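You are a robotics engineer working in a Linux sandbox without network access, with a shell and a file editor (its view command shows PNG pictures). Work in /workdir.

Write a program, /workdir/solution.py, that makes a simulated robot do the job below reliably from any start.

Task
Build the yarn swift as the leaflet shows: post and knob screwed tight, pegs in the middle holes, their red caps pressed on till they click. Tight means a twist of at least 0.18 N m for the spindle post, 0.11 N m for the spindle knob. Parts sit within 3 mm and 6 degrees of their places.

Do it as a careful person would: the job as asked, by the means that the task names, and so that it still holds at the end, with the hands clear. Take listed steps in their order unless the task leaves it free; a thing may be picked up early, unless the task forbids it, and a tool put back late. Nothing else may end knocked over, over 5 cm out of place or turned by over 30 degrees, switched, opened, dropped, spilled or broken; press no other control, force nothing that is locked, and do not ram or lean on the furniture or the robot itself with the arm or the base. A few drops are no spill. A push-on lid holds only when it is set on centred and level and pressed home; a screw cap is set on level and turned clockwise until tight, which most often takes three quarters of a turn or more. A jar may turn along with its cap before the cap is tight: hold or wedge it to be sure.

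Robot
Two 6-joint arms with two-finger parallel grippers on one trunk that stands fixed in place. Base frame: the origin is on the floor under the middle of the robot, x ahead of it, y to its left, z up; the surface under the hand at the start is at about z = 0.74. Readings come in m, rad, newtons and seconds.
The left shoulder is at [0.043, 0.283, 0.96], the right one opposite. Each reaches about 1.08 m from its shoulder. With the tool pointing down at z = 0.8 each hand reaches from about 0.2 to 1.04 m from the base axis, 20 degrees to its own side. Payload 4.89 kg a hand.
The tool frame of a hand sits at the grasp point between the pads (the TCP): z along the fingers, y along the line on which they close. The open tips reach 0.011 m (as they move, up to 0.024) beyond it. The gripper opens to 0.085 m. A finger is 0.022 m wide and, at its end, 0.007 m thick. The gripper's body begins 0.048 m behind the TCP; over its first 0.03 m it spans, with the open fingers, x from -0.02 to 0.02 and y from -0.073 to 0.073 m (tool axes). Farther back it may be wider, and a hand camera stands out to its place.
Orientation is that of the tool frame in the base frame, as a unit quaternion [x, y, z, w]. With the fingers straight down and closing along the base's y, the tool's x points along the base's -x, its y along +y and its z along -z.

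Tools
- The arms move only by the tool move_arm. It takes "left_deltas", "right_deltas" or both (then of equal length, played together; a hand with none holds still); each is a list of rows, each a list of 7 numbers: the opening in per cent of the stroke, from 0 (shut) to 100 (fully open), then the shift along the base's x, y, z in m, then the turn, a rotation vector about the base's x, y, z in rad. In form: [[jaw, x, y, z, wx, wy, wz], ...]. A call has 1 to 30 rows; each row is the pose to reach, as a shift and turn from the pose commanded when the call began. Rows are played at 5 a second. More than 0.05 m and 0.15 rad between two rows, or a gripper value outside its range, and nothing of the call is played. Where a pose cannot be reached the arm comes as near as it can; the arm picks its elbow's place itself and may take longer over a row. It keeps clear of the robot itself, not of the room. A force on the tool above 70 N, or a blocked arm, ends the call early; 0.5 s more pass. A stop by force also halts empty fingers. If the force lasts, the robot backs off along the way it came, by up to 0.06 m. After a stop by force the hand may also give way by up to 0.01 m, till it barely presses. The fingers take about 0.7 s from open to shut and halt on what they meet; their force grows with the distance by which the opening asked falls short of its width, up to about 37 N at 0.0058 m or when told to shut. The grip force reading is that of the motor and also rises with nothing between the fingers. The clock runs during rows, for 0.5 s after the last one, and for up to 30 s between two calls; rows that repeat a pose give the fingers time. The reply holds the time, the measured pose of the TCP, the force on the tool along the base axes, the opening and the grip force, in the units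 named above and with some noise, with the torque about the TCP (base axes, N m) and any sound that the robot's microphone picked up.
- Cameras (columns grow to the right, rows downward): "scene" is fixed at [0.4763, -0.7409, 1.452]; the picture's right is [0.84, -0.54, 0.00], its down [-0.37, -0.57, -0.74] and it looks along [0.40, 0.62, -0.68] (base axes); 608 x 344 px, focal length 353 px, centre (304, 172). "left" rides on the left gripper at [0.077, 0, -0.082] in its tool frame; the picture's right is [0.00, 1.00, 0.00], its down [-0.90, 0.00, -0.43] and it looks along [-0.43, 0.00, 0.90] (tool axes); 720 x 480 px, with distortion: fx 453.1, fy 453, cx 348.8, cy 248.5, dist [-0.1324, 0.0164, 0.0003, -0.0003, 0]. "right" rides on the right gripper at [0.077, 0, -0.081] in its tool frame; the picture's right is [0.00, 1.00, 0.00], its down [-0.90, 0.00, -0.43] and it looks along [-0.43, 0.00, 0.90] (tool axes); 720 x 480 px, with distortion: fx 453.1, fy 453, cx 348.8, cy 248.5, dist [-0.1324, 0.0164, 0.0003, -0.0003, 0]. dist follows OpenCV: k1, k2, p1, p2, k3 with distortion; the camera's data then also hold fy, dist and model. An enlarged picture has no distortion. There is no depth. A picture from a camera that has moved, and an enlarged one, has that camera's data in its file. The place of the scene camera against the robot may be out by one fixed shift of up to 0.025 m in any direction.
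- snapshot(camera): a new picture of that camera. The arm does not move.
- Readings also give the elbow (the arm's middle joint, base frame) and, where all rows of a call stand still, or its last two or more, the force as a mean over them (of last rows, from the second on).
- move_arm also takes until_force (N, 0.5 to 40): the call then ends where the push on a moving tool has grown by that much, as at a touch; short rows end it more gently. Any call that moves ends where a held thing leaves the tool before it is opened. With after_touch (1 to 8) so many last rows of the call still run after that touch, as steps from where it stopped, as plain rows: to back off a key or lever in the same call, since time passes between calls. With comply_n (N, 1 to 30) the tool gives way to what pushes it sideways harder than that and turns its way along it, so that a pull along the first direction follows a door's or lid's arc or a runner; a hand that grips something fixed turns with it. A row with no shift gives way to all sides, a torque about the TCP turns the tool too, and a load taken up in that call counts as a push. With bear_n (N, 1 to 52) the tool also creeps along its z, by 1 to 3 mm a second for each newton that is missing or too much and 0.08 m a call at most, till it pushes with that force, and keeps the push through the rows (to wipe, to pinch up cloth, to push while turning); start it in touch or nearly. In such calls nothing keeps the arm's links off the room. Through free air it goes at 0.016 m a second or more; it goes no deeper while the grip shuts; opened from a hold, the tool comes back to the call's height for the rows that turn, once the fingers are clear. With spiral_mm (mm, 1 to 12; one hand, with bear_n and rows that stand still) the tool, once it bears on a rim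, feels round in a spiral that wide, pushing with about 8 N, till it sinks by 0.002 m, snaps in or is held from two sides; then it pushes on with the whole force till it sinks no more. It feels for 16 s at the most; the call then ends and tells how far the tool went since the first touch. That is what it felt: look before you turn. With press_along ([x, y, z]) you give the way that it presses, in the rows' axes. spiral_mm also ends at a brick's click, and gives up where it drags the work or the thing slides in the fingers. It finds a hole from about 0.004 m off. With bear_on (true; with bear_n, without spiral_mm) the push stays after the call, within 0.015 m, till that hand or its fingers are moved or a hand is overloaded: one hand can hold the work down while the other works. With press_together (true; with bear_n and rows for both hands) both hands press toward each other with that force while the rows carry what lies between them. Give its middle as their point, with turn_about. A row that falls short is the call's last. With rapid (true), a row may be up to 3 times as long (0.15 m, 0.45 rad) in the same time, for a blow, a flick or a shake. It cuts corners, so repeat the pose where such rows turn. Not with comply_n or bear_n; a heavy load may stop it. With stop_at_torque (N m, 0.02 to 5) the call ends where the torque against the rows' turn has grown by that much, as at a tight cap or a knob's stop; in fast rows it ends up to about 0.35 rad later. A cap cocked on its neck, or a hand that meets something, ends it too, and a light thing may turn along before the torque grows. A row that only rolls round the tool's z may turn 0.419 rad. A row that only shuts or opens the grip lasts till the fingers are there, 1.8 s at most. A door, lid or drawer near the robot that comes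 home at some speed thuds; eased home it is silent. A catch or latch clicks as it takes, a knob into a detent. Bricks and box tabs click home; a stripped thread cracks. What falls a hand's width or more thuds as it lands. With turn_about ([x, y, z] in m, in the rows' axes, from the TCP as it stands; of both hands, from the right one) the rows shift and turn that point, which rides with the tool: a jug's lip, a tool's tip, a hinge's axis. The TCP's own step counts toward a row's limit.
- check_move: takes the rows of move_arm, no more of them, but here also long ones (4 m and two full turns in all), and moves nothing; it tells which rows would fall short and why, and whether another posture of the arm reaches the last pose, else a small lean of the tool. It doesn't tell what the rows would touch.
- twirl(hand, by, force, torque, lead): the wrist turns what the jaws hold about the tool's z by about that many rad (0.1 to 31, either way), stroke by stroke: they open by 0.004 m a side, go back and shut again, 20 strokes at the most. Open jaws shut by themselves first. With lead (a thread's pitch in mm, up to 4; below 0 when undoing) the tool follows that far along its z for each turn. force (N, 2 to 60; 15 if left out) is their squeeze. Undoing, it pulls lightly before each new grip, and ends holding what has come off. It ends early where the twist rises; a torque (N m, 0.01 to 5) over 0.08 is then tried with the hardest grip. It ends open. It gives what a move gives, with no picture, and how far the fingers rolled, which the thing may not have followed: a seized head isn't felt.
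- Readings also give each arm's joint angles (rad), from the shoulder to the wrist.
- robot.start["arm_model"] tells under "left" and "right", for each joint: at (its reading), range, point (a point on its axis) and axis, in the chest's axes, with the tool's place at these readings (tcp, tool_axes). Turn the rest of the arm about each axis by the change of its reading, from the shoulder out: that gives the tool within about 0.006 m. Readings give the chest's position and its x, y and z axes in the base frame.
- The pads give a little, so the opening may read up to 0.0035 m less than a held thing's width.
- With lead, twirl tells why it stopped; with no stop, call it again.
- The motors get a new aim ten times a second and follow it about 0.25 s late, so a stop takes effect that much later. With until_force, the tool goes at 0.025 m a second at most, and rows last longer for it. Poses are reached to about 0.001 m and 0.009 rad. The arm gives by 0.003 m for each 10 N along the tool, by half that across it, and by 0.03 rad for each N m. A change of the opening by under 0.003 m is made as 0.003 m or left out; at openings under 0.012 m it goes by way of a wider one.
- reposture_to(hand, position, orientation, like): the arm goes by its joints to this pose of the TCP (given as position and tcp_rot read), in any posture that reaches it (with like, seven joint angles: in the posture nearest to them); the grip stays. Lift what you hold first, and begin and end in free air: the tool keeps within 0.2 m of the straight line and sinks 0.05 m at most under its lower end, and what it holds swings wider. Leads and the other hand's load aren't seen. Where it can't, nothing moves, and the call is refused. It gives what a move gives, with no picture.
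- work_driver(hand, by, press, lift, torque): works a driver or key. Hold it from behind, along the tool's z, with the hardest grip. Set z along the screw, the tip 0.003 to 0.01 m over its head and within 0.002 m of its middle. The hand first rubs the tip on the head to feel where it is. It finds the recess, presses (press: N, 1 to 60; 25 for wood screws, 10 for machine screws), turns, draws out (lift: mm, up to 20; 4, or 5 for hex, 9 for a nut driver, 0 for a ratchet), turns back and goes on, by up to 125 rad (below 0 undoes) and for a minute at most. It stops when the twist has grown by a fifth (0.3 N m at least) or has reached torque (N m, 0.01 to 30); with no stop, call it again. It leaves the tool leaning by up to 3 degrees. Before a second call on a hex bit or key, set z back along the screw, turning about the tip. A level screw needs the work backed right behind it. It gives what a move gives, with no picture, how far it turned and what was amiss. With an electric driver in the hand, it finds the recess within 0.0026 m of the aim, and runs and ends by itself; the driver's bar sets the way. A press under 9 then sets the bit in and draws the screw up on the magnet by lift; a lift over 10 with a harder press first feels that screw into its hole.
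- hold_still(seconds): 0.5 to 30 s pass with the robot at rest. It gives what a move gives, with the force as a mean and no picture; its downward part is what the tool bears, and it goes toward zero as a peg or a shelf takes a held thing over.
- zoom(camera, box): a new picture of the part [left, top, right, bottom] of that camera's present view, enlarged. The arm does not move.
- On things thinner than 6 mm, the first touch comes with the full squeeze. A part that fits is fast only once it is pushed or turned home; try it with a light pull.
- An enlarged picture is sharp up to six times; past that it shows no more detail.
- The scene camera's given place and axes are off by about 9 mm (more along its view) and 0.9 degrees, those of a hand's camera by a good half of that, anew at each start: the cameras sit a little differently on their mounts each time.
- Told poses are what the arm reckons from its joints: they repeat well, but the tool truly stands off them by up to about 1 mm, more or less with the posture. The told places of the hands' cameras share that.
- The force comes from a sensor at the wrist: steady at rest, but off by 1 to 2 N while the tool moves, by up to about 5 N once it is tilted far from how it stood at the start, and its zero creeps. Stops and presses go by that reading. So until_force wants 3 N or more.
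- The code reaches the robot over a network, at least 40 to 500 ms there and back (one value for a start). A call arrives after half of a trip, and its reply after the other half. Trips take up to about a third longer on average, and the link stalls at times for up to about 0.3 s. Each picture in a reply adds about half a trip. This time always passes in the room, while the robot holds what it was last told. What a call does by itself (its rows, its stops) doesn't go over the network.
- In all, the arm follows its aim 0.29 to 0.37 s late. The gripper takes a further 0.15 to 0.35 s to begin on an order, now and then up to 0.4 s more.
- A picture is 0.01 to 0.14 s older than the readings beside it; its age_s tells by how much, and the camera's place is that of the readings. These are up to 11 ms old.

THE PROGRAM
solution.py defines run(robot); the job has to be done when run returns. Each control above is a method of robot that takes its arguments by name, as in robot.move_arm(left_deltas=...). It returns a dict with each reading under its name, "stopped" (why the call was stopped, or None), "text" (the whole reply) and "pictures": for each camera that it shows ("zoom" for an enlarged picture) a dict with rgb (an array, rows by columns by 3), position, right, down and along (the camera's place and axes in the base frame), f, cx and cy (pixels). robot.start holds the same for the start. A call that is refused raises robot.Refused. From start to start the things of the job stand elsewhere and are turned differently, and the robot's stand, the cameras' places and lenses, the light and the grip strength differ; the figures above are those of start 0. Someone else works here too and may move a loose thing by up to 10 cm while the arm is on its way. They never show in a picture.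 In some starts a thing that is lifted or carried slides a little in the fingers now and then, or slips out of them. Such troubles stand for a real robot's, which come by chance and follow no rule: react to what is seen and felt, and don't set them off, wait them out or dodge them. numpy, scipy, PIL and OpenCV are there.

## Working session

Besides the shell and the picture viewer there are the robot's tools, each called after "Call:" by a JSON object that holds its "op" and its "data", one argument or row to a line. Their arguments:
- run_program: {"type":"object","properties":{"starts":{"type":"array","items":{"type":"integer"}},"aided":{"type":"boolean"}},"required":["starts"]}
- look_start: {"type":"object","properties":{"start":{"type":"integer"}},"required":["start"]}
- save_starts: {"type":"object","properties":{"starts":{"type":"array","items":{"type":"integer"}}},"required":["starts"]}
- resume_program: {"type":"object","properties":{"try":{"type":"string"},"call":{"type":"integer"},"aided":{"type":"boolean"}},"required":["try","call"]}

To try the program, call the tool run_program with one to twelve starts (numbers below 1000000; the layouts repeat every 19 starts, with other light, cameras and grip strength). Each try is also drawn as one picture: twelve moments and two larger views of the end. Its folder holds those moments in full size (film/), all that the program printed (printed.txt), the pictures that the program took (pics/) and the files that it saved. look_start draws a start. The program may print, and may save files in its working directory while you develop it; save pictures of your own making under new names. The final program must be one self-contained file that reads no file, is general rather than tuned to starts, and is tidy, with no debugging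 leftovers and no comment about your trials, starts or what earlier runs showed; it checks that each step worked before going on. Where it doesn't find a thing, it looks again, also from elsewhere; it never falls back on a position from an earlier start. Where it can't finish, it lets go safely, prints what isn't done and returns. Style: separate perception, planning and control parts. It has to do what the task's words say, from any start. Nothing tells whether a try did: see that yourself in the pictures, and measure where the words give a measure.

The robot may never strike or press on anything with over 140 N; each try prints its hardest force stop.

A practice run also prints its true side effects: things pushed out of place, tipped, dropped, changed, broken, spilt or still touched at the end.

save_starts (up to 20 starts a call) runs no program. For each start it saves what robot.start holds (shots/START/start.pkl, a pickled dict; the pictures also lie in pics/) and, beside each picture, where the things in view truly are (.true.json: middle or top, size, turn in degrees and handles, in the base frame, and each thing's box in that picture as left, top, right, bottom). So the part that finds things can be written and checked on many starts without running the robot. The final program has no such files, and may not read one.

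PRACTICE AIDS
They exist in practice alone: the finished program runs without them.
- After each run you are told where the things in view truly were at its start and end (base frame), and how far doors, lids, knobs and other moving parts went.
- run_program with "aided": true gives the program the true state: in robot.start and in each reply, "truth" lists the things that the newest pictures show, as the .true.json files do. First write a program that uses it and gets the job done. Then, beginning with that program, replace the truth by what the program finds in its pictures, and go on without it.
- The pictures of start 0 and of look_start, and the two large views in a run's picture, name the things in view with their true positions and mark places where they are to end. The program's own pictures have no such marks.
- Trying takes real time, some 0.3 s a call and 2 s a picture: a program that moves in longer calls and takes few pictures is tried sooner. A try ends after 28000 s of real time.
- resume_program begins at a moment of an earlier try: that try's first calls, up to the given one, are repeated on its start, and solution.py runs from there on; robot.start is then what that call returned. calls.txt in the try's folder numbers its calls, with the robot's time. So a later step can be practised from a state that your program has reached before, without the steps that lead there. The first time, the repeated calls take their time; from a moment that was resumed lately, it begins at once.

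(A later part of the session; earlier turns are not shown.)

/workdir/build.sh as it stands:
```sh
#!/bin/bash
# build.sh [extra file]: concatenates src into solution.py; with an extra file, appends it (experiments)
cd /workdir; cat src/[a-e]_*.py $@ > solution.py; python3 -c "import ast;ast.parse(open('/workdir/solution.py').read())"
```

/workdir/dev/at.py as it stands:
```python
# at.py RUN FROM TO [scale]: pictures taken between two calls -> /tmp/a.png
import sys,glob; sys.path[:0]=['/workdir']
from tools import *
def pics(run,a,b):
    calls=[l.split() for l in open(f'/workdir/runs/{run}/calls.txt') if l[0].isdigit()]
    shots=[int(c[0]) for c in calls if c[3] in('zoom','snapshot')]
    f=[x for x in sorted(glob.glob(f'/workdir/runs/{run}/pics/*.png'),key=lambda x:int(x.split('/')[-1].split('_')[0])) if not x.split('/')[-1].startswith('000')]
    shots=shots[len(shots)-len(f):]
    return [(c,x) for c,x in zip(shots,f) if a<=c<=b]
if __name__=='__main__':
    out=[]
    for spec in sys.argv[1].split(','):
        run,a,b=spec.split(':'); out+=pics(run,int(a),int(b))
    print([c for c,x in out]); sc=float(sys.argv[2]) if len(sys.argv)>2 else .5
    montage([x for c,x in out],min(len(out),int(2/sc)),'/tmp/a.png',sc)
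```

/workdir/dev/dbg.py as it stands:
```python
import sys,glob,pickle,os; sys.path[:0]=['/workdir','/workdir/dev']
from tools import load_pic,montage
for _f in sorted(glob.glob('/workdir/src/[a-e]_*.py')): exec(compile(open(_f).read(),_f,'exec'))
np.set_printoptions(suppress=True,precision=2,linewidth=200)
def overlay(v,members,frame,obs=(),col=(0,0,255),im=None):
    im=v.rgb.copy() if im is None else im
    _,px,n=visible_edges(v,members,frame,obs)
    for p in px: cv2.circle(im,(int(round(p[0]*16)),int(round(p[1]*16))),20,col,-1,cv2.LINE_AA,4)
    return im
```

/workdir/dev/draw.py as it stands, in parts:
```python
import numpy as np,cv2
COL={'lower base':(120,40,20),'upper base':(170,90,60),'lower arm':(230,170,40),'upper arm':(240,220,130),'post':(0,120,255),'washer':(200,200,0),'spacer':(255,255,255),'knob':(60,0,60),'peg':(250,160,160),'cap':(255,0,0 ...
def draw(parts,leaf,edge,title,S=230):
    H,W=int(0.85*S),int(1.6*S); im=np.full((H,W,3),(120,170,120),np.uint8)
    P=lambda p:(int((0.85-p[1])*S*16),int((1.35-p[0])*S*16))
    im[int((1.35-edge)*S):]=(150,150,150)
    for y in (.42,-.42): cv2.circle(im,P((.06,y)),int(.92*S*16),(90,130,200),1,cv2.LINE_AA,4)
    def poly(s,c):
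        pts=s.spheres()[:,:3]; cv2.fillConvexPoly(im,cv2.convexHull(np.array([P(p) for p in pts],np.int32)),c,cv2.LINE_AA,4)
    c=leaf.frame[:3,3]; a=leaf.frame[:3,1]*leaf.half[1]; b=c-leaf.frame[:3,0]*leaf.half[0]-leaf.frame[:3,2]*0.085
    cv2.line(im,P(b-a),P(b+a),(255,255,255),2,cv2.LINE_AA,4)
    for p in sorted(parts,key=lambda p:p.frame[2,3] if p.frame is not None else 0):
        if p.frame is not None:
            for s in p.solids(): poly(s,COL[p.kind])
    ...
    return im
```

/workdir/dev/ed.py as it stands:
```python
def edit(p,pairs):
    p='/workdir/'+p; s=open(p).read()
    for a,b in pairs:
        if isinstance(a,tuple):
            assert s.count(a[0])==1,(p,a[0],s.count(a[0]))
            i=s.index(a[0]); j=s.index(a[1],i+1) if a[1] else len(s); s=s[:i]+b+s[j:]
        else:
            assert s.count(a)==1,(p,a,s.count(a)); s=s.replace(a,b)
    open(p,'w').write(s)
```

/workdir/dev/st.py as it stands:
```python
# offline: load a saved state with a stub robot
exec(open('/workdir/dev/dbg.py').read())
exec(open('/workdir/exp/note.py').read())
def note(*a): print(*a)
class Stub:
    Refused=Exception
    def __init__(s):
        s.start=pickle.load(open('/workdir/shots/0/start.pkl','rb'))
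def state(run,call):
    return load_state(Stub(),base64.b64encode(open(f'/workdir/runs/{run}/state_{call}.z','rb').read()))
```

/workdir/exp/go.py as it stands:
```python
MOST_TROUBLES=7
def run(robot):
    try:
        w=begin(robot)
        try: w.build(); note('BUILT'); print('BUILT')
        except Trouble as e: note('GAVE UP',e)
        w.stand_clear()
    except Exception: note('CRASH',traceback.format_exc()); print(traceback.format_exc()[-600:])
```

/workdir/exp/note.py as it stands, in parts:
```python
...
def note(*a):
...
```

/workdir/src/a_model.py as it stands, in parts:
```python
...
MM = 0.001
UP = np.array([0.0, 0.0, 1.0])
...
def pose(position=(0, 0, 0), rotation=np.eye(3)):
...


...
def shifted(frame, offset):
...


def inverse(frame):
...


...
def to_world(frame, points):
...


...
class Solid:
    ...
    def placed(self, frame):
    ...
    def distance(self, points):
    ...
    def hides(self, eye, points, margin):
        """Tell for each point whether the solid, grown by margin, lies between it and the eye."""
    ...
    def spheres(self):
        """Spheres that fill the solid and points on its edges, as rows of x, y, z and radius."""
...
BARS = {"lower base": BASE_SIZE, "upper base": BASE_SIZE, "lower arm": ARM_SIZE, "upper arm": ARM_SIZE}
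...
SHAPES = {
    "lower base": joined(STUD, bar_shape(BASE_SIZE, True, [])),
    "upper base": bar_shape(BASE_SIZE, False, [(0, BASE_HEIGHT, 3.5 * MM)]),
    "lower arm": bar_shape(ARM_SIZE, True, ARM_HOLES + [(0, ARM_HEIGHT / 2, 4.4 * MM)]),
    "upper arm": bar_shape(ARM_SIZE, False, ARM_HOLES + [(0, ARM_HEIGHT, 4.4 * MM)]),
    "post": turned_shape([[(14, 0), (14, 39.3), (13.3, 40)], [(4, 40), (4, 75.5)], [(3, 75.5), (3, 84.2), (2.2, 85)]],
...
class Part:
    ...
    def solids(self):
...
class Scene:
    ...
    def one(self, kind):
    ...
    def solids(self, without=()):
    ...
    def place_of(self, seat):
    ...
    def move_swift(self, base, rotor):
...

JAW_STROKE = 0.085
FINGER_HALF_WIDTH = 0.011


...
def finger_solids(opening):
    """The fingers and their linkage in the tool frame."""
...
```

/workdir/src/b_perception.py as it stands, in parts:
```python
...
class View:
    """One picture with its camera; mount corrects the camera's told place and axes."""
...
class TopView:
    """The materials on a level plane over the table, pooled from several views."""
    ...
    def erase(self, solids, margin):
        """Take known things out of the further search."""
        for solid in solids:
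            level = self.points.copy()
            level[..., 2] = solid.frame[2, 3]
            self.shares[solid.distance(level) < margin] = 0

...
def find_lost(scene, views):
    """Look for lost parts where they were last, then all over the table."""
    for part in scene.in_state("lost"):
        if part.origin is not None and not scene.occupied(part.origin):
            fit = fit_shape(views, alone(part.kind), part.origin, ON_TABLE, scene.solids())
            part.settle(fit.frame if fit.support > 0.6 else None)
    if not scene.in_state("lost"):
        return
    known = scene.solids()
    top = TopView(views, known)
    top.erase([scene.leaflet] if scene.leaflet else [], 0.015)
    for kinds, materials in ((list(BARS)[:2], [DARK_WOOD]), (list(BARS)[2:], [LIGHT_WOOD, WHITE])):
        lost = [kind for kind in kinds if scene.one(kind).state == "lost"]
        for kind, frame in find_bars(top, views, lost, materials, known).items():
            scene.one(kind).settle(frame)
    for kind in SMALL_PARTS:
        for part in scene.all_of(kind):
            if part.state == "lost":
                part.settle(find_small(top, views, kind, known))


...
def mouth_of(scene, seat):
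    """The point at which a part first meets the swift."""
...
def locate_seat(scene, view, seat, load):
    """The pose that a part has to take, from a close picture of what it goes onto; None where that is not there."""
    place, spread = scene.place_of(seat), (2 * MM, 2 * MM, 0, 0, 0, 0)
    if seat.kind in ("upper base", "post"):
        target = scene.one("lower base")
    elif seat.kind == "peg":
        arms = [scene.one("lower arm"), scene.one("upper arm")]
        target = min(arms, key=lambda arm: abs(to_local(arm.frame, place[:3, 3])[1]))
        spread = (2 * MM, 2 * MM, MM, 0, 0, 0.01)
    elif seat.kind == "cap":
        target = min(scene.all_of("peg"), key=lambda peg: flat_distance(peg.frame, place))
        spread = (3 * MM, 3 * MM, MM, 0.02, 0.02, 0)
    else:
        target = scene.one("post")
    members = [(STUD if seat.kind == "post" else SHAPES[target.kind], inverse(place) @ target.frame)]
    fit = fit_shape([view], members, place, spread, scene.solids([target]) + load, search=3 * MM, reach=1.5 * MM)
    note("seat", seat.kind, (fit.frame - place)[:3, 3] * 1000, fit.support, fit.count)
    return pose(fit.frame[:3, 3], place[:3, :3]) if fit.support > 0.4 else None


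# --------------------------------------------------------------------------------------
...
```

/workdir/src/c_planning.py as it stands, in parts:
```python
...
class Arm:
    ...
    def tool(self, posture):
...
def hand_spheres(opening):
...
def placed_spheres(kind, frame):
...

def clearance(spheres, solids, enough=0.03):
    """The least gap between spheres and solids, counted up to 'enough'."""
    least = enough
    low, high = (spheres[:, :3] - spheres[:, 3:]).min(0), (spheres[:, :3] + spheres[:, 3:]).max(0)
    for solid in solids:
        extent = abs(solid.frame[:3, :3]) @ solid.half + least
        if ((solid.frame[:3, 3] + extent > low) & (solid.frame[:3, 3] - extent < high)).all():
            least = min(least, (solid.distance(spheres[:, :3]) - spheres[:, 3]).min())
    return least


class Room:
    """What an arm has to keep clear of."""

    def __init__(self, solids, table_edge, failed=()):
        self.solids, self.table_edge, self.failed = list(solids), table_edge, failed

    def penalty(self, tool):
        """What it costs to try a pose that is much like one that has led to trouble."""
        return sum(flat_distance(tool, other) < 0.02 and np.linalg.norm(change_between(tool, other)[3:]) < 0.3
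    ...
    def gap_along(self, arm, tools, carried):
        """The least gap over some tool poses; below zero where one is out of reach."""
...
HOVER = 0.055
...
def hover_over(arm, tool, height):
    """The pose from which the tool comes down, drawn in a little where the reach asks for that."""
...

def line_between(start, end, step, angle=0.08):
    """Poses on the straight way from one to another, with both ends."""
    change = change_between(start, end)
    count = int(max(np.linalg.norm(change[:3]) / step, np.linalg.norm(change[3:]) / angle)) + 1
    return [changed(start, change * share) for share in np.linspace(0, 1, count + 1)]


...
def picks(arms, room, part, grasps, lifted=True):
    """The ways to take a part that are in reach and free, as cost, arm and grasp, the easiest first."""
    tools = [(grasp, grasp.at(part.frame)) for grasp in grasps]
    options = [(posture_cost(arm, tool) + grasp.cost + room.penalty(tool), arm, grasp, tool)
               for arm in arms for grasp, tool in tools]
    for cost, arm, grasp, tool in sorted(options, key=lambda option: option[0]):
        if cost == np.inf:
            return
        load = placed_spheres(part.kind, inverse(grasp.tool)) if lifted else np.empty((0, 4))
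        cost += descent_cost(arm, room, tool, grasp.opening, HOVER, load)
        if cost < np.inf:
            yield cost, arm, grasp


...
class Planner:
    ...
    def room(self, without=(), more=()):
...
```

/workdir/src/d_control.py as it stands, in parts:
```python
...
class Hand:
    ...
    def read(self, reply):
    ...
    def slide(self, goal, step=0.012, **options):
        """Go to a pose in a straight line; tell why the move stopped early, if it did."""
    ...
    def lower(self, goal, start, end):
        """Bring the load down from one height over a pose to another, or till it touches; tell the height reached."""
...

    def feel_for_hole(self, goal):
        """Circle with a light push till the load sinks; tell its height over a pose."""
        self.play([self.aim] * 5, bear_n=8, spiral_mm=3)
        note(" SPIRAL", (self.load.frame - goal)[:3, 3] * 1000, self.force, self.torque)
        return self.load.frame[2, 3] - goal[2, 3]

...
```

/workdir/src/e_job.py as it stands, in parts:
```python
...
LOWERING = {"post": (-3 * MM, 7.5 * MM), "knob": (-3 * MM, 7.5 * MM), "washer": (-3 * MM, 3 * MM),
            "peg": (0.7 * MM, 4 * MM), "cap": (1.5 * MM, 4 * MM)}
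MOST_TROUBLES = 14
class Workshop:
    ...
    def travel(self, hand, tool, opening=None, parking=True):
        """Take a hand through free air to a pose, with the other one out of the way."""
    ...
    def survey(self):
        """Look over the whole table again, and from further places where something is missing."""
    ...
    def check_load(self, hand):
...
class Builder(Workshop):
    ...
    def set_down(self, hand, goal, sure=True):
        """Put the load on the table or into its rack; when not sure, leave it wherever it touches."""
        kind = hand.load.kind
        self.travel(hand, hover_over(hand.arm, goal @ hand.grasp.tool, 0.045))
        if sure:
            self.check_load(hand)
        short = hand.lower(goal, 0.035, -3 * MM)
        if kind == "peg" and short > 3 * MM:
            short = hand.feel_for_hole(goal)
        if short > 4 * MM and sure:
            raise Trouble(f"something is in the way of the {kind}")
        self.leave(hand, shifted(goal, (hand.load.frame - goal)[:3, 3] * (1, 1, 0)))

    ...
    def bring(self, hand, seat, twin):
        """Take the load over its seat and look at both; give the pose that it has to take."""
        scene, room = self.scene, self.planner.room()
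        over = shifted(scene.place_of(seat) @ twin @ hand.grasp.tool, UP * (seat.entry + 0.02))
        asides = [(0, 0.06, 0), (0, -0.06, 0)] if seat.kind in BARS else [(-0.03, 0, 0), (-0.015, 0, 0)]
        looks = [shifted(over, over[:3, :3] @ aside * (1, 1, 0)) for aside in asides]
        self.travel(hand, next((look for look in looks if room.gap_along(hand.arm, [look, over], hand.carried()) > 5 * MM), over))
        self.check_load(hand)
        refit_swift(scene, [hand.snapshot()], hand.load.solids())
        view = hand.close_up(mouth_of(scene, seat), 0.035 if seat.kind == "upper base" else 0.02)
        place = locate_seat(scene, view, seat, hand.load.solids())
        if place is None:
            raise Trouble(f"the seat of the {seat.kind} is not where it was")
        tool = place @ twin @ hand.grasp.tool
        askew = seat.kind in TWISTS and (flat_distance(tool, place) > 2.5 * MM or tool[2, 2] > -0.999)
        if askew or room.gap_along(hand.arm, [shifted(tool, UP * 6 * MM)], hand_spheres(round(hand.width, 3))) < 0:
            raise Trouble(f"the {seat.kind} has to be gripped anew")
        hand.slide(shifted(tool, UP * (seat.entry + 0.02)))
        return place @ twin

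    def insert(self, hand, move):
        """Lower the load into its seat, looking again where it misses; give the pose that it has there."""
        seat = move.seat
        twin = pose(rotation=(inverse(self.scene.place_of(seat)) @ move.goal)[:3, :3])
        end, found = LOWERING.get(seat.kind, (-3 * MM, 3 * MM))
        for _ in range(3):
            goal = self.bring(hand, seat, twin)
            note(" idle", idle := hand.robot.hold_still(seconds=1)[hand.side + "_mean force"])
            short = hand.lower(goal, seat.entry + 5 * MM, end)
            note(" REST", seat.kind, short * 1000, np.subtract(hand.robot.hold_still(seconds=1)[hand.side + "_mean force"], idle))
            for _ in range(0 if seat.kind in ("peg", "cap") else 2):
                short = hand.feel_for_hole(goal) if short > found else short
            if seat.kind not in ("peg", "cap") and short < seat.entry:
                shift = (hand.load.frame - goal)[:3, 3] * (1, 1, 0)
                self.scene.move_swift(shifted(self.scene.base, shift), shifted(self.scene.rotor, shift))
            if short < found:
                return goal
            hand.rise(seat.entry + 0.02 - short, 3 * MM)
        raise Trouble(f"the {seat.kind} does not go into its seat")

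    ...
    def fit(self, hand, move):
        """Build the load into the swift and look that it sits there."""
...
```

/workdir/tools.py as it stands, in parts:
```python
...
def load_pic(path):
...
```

```bash
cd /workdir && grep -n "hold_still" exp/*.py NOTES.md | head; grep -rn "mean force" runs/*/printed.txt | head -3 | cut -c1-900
```

```text
exp/e12.py:12:    robot.hold_still(seconds=20); shot()
exp/e4.py:17:        r=robot.hold_still(seconds=0.5); R.upd(r); R.show('still')
exp/k1.py:5:    r=robot.hold_still(seconds=2); print(r['right_contact_force'],r['right_wrist_torque'],r.get('heard'))
exp/k1.py:10:    r=robot.hold_still(seconds=2); print(r.get('heard'))
exp/v4.py:10:                R.read(R.robot.hold_still(seconds=s)); fs.append(R.force)
exp/v4.py:12:        r=R.robot.hold_still(seconds=1); note(r['text'])
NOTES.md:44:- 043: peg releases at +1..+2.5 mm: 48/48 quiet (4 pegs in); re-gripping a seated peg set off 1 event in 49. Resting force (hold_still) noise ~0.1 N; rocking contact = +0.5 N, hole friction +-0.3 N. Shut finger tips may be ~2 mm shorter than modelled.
runs/031_start3/printed.txt:7:left_mean force: [-0.61, -0.26, 0.17]
runs/031_start3/printed.txt:16:right_mean force: [-0.56, -0.2, 0.28]
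```

```bash
cd /workdir && cp -r src src_v4 && cat > /tmp/e1.py <<'EOF'
exec(open('dev/ed.py').read())
edit('src/a_model.py',[
("JAW_STROKE = 0.085\n","JAW_STROKE = 0.085\nCAMERA_PLACE = (0.077, 0.0, -0.082)\n"),
])
edit('src/c_planning.py',[
(("def clearance(spheres","class Room:"),'''def solids_near(solids, low, high, margin):
    """Those solids that may come within a margin of the box between two corners."""
    for solid in solids:
        extent = abs(solid.frame[:3, :3]) @ solid.half + margin
        if ((solid.frame[:3, 3] + extent > low) & (solid.frame[:3, 3] - extent < high)).all():
            yield solid


def clearance(spheres, solids, enough=0.03):
    """The least gap between spheres and solids, counted up to 'enough'."""
    low, high = (spheres[:, :3] - spheres[:, 3:]).min(0), (spheres[:, :3] + spheres[:, 3:]).max(0)
    return min([enough] + [(solid.distance(spheres[:, :3]) - spheres[:, 3]).min()
                           for solid in solids_near(solids, low, high, enough)])


def share_in_sight(tool, points, solids, margin=0.0):
    """The share of some points that solids do not hide from the camera on a tool."""
    eye, seen = to_world(tool, CAMERA_PLACE), np.ones(len(points), bool)
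    for solid in solids_near(solids, np.minimum(points.min(0), eye), np.maximum(points.max(0), eye), margin):
        seen &= ~solid.hides(eye, points, margin)
    return seen.mean()


'''),
('''    """The ways to take a part that are in reach and free, as cost, arm and grasp, the easiest first."""
''','''    """The ways to take a part that are in reach, in sight and free, as cost, arm and grasp, the easiest first."""
    points = placed_spheres(part.kind, part.frame)[:, :3]
'''),
('''            return
        load = placed_spheres''','''            return
        if share_in_sight(hover_over(arm, tool, HOVER), points, room.solids) < 0.55:
            continue
        load = placed_spheres'''),
])
edit('src/b_perception.py',[
('''    note("seat", seat.kind, (fit.frame - place)[:3, 3] * 1000, fit.support, fit.count)
''','''    note("seat", seat.kind, (fit.frame - place)[:3, 3] * 1000, fit.support, fit.count)
    if fit.count < 15 and seat.kind not in ("peg", "cap"):
        return place
'''),
("from a close picture of what it goes onto; None where that is not there.","from a close picture of what it goes onto; None where that has gone."),
])
edit('src/d_control.py',[
('''    def feel_for_hole(''','''    def resting_force(self):
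        reply = self.robot.hold_still(seconds=1.5)
        self.read(reply)
        return reply[self.side + "_mean force"][2]

    def lower_softly(self, goal, start, end, highest):
        """Lower the load onto something that gives way, then ease off till it only just rests; tell the height."""
        idle = self.resting_force()
        height = self.lower(goal, start, end)
        while height < highest and self.resting_force() > idle + 0.3:
            self.slide(shifted(self.aim, UP * MM))
            height = self.load.frame[2, 3] - goal[2, 3]
            note(" eased", height * 1000)
        return height

    def feel_for_hole('''),
])
edit('src/e_job.py',[
('"peg": (0.7 * MM, 4 * MM), "cap": (1.5 * MM, 4 * MM)}','"peg": (0.7 * MM, 8 * MM), "cap": (1.5 * MM, 5.5 * MM)}'),
(('''        scene, room = self.scene, self.planner.room()
        over =''','''        self.check_load(hand)
        refit_swift'''),'''        scene, room = self.scene, self.planner.room()
        over = shifted(scene.place_of(seat) @ twin @ hand.grasp.tool, UP * (seat.entry + 0.02))
        self.travel(hand, seat_viewpoint(hand.arm, room, over, mouth_of(scene, seat), seat.kind, hand.grasp))
'''),
(('''            note(" idle", idle :=''','''            if short < found:'''),'''            if seat.kind in ("peg", "cap"):
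                short = hand.lower_softly(goal, seat.entry + 5 * MM, end, found)
            else:
                short = hand.lower(goal, seat.entry + 5 * MM, end)
                for _ in range(2):
                    short = hand.feel_for_hole(goal) if short > found else short
                if short < seat.entry:
                    shift = (hand.load.frame - goal)[:3, 3] * (1, 1, 0)
                    self.scene.move_swift(shifted(self.scene.base, shift), shifted(self.scene.rotor, shift))
'''),
])
edit('src/c_planning.py',[
('''def line_between(''','''def seat_viewpoint(arm, room, over, mouth, kind, grasp):
    """A pose beside the one over a seat, from which the camera sees the seat's mouth past the fingers and their load."""
    held = [solid.placed(inverse(grasp.tool)) for solid in SHAPES[kind].solids] + finger_solids(grasp.width)
    carried = np.vstack([hand_spheres(round(grasp.width, 3)), placed_spheres(kind, inverse(grasp.tool))])
    marks = mouth + np.array(list(itertools.product((-4 * MM, 4 * MM), repeat=3)))
    asides = [(0, y, 0) for y in (0.06, -0.06, 0.09, -0.09, 0.04, -0.04)] if kind in BARS else [(-0.03, 0, 0), (-0.015, 0, 0)]
    looks = [shifted(over, over[:3, :3] @ aside * (1, 1, 0)) for aside in asides]
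    free = [look for look in looks if room.gap_along(arm, [look, over], carried) > 5 * MM]
    return max(free, key=lambda look: share_in_sight(look, marks, [solid.placed(look) for solid in held], 2 * MM), default=over)


def line_between('''),
])
EOF
python3 /tmp/e1.py && ./build.sh exp/note.py exp/go.py && ./dev/lg.sh 037_start1 300 316; python3 dev/at.py 037_start1:308:313 0.5
```

```text
301  down None [ 0.05 -0.72  0.47]
302  closed 31.9 [-0.3 -0.3  3.1]
305 in hand lower arm [ 0.27 -0.75  0.   -0.01  3.6  -5.16] 0.969 162
310 in hand lower arm [ 0.85  1.25 -0.    0.01  3.7  -2.98] 0.509 169
310    SLID
311 swift False [-1.12  0.29  0.  ] 0.014 0.779 262
312 seat lower arm [-3. -3.  0.] 0.0 0
312 TROUBLE the seat of the lower arm is not where it was
312 STATE 693
[309, 310, 311, 312]
```

View /tmp/a.png

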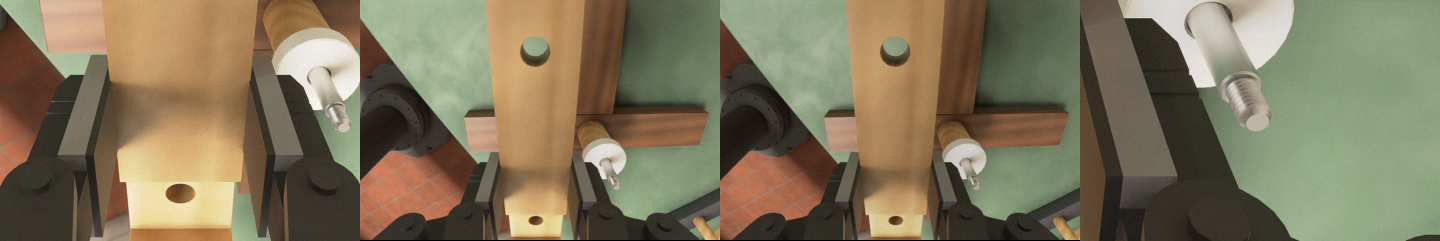

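```bash
cd /workdir
cat > dev/sv.py <<'EOF'
# offline survey views
exec(open('/workdir/dev/st.py').read())
from at import pics
_st=pickle.load(open('/workdir/shots/0/start.pkl','rb'))
def _cam(side):
    v=View(_st['pictures'][side]); t=pose(_st[side+'_position'],Rotation.from_quat(_st[side+'_tcp_rot']).as_matrix()); return inverse(t)@v.told
def states(run): return sorted(int(f.split('_')[-1][:-2]) for f in glob.glob(f'/workdir/runs/{run}/state_*.z'))
def views(run,a,b,w=None,width=.085):
    w=w or state(run,states(run)[0]); out=[]
    calls={int(l.split()[0]):l for l in open(f'/workdir/runs/{run}/calls.txt') if l[0].isdigit()}
    for c,f in pics(run,a,b):
        side='left' if 'left' in calls[c] or 'left' in f.split('/')[-1] else 'right'
        p=load_pic(f); v=View(p,w.hands[side].mount); 
        if p.get('dist') is not None:
            tool=v.told@inverse(_cam(side)); v.fingers=[s.placed(tool) for s in finger_solids(width)]
        v.call=c; out.append(v)
    return out
PAL=np.array([[0,0,0],[40,110,60],[255,0,0],[255,220,0],[120,60,20],[240,190,110],[255,255,255],[130,130,150],[255,0,255]])
def topimg(top,path='/tmp/a.png',k=2):
    im=(top.shares@PAL).astype(np.uint8)[::-1,::-1]; cv2.imwrite(path,cv2.resize(im[...,::-1],None,fx=k,fy=k,interpolation=cv2.INTER_NEAREST))
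EOF
for r in 037_start1 037_start2 037_start3 030_start1 030_start2 030_start3 030_start4 029_start1 029_start2 035_start1; do echo == $r; grep -n "TROUBLE\|survey lost" runs/$r/log.txt | cut -d: -f2- | cut -c1-90 | head -12; done
```

```text
== 037_start1
262 TROUBLE the cap is not where it was
282 survey lost []
312 TROUBLE the seat of the lower arm is not where it was
338 survey lost []
584 TROUBLE the peg is not seen in its seat
605 survey lost ['peg']
627 survey lost ['peg']
661 TROUBLE the peg is not seen in its seat
682 survey lost ['peg', 'peg']
704 survey lost ['peg', 'peg']
713 TROUBLE there is no way to take the peg
732 survey lost ['peg', 'peg']
== 037_start2
259 TROUBLE the lower arm does not sit right between the fingers
287 survey lost []
499 TROUBLE the peg is not seen in its seat
520 survey lost ['peg']
542 survey lost ['peg']
565 TROUBLE there is no way to take the peg
585 survey lost ['peg']
607 survey lost ['peg']
607 TROUBLE there is no way to take the peg
625 survey lost ['peg']
647 survey lost ['peg']
647 TROUBLE there is no way to take the peg
== 037_start3
500 TROUBLE the cap is not seen in its seat
521 survey lost ['peg', 'peg', 'peg', 'peg']
543 survey lost ['peg', 'peg']
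640 TROUBLE a peg is missing
661 survey lost ['peg']
683 survey lost ['peg']
683 TROUBLE there is no way to take the peg
701 survey lost ['peg']
723 survey lost ['peg']
723 TROUBLE there is no way to take the peg
741 survey lost ['peg']
763 survey lost ['peg']
== 030_start1
523 TROUBLE the cap is not where it was
545 survey lost []
568 TROUBLE the cap is not seen in its seat
587 survey lost ['peg', 'peg', 'cap']
609 survey lost ['peg', 'peg', 'cap']
609 TROUBLE a peg is missing
627 survey lost ['peg', 'peg', 'cap']
649 survey lost ['peg', 'peg', 'cap']
649 TROUBLE a peg is missing
667 survey lost ['peg', 'peg', 'cap']
689 survey lost ['peg', 'peg', 'cap']
689 TROUBLE a peg is missing
== 030_start2
326 TROUBLE the knob could not be gripped
346 survey lost []
567 TROUBLE there is no free way for the right arm
588 survey lost []
595 TROUBLE there is no free way for the right arm
596 TROUBLE there is no free way for the right arm
597 TROUBLE there is no free way for the right arm
598 TROUBLE there is no free way for the right arm
599 TROUBLE the right arm is in an unknown posture
599 TROUBLE the right arm is in an unknown posture
== 030_start3
450 TROUBLE the peg is not seen in its seat
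471 survey lost ['peg']
493 survey lost []
547 TROUBLE there is no free way for the right arm
575 survey lost ['peg']
597 survey lost ['peg']
597 TROUBLE a peg is missing
615 survey lost ['peg']
637 survey lost ['peg', 'peg']
637 TROUBLE a peg is missing
655 survey lost ['peg', 'peg']
677 survey lost ['peg', 'peg']
== 030_start4
341 TROUBLE the knob could not be gripped
363 survey lost []
513 TROUBLE something fell
533 survey lost ['peg', 'peg']
555 survey lost ['peg', 'peg']
572 TROUBLE a peg is missing
592 survey lost ['peg', 'peg']
614 survey lost ['peg', 'peg']
614 TROUBLE a peg is missing
632 survey lost ['peg', 'peg']
654 survey lost ['peg', 'peg']
654 TROUBLE a peg is missing
== 029_start1
265 TROUBLE the cap left the right hand
286 survey lost []
456 TROUBLE the seat of the peg is not where it was
482 survey lost []
601 TROUBLE the cap left the right hand
622 survey lost []
622 TROUBLE there is no way to take the peg
640 survey lost []
640 TROUBLE there is no way to take the peg
658 survey lost ['peg']
680 survey lost ['peg']
680 TROUBLE there is no way to take the peg
== 029_start2
78 TROUBLE the lower base left the right hand
99 survey lost []
102 TROUBLE the lower base is not where it was
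123 survey lost []
457 TROUBLE the seat of the peg is not where it was
483 survey lost []
548 TROUBLE the peg has to be gripped anew
574 survey lost []
574 TROUBLE there is no way to take the peg
592 survey lost []
592 TROUBLE there is no way to take the peg
== 035_start1
```

```bash
cd /workdir && cat > /tmp/t1.py <<'EOF'
exec(open('/workdir/dev/sv.py').read())
run='037_start3'; print(states(run)[-12:])
w=state(run,543); vs=views(run,500,543,w); print([v.call for v in vs])
top=TopView(vs,w.scene.solids()); topimg(top)
print(w.scene.leaflet.frame,w.scene.leaflet.half)
EOF
python3 /tmp/t1.py
```

```text
[554, 579, 589, 607, 616, 640, 683, 723, 763, 803, 843, 883]
[500, 505, 507, 509, 511, 515, 517, 519, 521, 524, 526, 528, 530, 532, 535, 537, 539, 541, 543]
[[ 0.89  0.27  0.37  1.21]
 [-0.25  0.96 -0.11  0.09]
 [-0.39  0.    0.92  0.78]
 [ 0.    0.    0.    1.  ]] [0.1  0.22 0.23]
```

View /tmp/a.png

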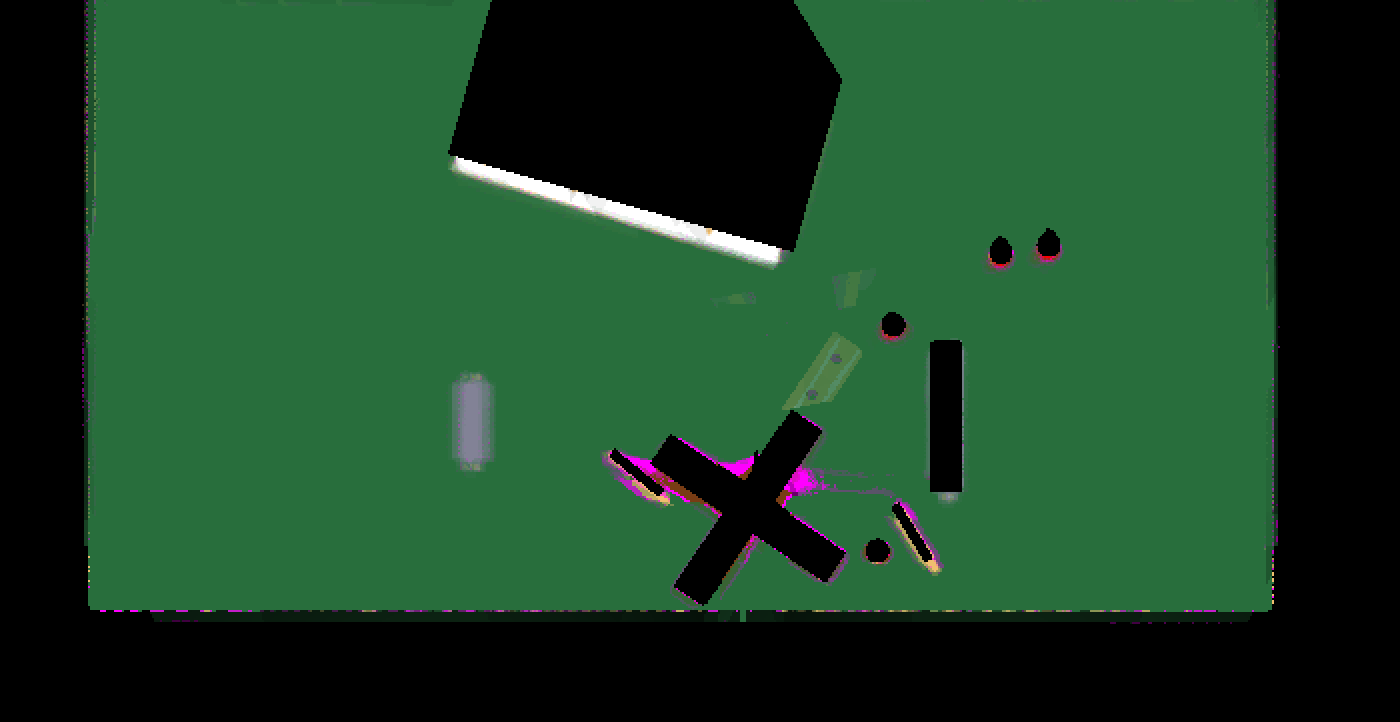

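```bash
cd /workdir && cat > /tmp/e2.py <<'EOF'
exec(open('dev/ed.py').read())
edit('src/b_perception.py',[
("            level[..., 2] = solid.frame[2, 3]\n","            level[..., 2] = np.minimum(level[..., 2], solid.frame[2, 3])\n"),
("    top.erase([scene.leaflet] if scene.leaflet else [], 0.015)\n","    top.erase([scene.leaflet] if scene.leaflet else [], 0.035)\n    top.erase(scene.one(\"holder\").solids(), 5 * MM)\n"),
])
EOF
python3 /tmp/e2.py && ./build.sh exp/note.py exp/go.py && cat dev/plan.py | head -50; (time timeout 500 python3 dev/plan.py 0 3,9 ) 2>&1 | tail -30
```

```text
# planning-only dry run over the detected layouts (optionally shaken): python3 dev/plan.py [seed] [layouts...]
import sys,glob,pickle,time; sys.path[:0]=['/workdir','/workdir/dev']
for _f in sorted(glob.glob('/workdir/src/[a-c]_*.py')): exec(compile(open(_f).read(),_f,'exec'))
from draw import draw
from tools import montage
L=pickle.load(open('/workdir/dev/layouts.pkl','rb'))
def scene_of(i,seed=0):
    l=L[i]; s=Scene(); s.table_edge=l['edge']; s.leaflet=Solid(*l['leaf'])
    for k,f in l['parts']:
        next(p for p in s.all_of(k) if p.state=='lost').settle(f.copy(),'fixed' if k in('rack','holder') else 'loose')
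    rng=np.random.default_rng(seed*100+i)
    if seed:
        for p in s.parts:
            if p.kind in('rack','holder','peg','washer'): continue
            for _ in range(30):
                f=shifted(pose(p.frame[:3,3],turn(UP,rng.normal()*0.25)@p.frame[:3,:3]),heading(rng.uniform(0,6.3))*rng.uniform(0,0.07))
                sp=placed_spheres(p.kind,f)
                if clearance(sp,s.solids([p]))>0.012 and sp[:,0].min()>s.table_edge+0.01 and min(np.hypot(f[0,3]-.06,abs(f[1,3])-.42),9)<1.03: p.frame=f; break
    return s
def work(a):
    i,seed=a; s=scene_of(i,seed); P=Planner(s,[Arm('left'),Arm('right')]); t=time.time(); out=[]; worst=0
    s.base=s.rotor=P.choose_site(); ok=True
    for n in range(55):
        if not s.open_seats(): break
        t1=time.time()
        try: m=P.next_move()
        except Trouble as e: out.append('!!'+str(e)); ok=False; break
        worst=max(worst,time.time()-t1)
        if m.seat: 
            was=m.part.state=='built'; s.fill(m.seat,m.part); m.seat.fast=was or m.part.kind!='cap'
            if m.cost>3: out.append(f'({m.part.kind} {m.cost:.1f})')
        else:
            m.part.frame=m.goal; lean=np.linalg.norm(change_between(np.eye(4),m.grasp.tip)[3:])
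            if m.part.kind!='post' or m.cost>4: out.append(('DRAG ' if m.drag else '')+m.part.kind+(f' lean{lean:.1f}' if lean>.01 else '')+f' {m.cost:.1f}')
    else: out.append('!!LOOP'); ok=False
    print(i,s.base[:2,3].round(2),round(np.degrees(yaw_of(s.base))),f'{time.time()-t:.0f}s/{worst:.0f}',', '.join(out),flush=True)
    return ok,draw(s.parts,s.leaflet,s.table_edge,f'{i} {seed}')
if __name__=='__main__':
    from multiprocessing import Pool
    seed=int(sys.argv[1]) if len(sys.argv)>1 else 0; ids=[int(x) for x in sys.argv[2:]] or range(19)
    with Pool(2) as Q: r=Q.map(work,[(i,seed) for i in ids],1)
    bad=[im for ok,im in r if not ok]
    if bad: montage(bad,min(3,len(bad)),'/tmp/a.png')
Traceback (most recent call last):
  File "/workdir/dev/plan.py", line 40, in <module>
    seed=int(sys.argv[1]) if len(sys.argv)>1 else 0; ids=[int(x) for x in sys.argv[2:]] or range(19)
                                                          ~~~^^^
ValueError: invalid literal for int() with base 10: '3,9'

real	0m0.433s
user	0m0.548s
sys	0m0.043s
```

```bash
cd /workdir && (time timeout 570 python3 dev/plan.py 0 ) 2>&1 | tail -30
```

```text
1 [ 0.73 -0.12] 60 49s/10 upper base 1.2, cap 0.4, cap 2.1
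0 [ 0.72 -0.1 ] 45 53s/14 upper base 1.3, cap 0.3, knob 1.8
3 [ 0.72 -0.04] 45 43s/11 upper base 1.2
2 [ 0.73 -0.08] 60 52s/16 upper base 1.2
4 [ 0.72 -0.12] 45 55s/15 upper base 1.8, knob 0.2
5 [ 0.73 -0.12] 60 50s/13 upper base 1.2
7 [ 0.73 -0.08] 60 46s/12 upper base 1.3, cap 0.5, cap 1.9
6 [ 0.73 -0.12] 60 53s/12 upper base 1.0, knob 0.7, cap 2.1
8 [ 0.72 -0.1 ] 45 59s/18 upper base 0.9, knob 0.9
9 [ 0.73 -0.04] 60 57s/12 upper base 1.2, cap 0.6, cap 0.5, cap 0.7, lower arm lean0.1 1.9
10 [ 0.73 -0.12] 60 51s/12 upper base 1.0
11 [ 0.72 -0.12] 45 63s/18 upper base 1.3, DRAG lower arm lean0.2 4.9
12 [ 0.73 -0.02] 60 54s/14 upper base 1.2, cap 0.7, knob 0.6
13 [ 0.73 -0.12] 60 55s/14 upper base 1.1, cap 0.5, cap 2.2
14 [ 0.73 -0.12] 60 48s/10 upper base 1.2, cap 0.5, knob 1.0, cap 2.0
15 [ 0.73 -0.12] 60 52s/12 upper base 1.3, cap 0.2, knob 0.4, cap 1.8
16 [ 0.72 -0.12] 45 55s/15 upper base 1.3, knob 1.8
17 [ 0.78 -0.04] 60 64s/12 upper base 1.1, cap 1.2, upper arm lean0.2 3.1, cap 2.3
18 [ 0.73 -0.08] 60 54s/16 upper base 1.2, cap 0.4, cap 0.6, knob 2.0

real	8m38.871s
user	16m46.283s
sys	0m0.112s
```

```bash
cd /workdir && ./build.sh exp/note.py exp/go.py && (nohup bash -c 'for i in $(seq 1 240); do echo $(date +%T) $(free -m | awk "NR==2{print \$3}") $(ps -eo rss,comm | awk "/python/{n++; if(\$1>m)m=\$1} END{print n, m/1024}"); sleep 30; done' > /tmp/mem.log 2>&1 &)
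```

```text
(no output)
```

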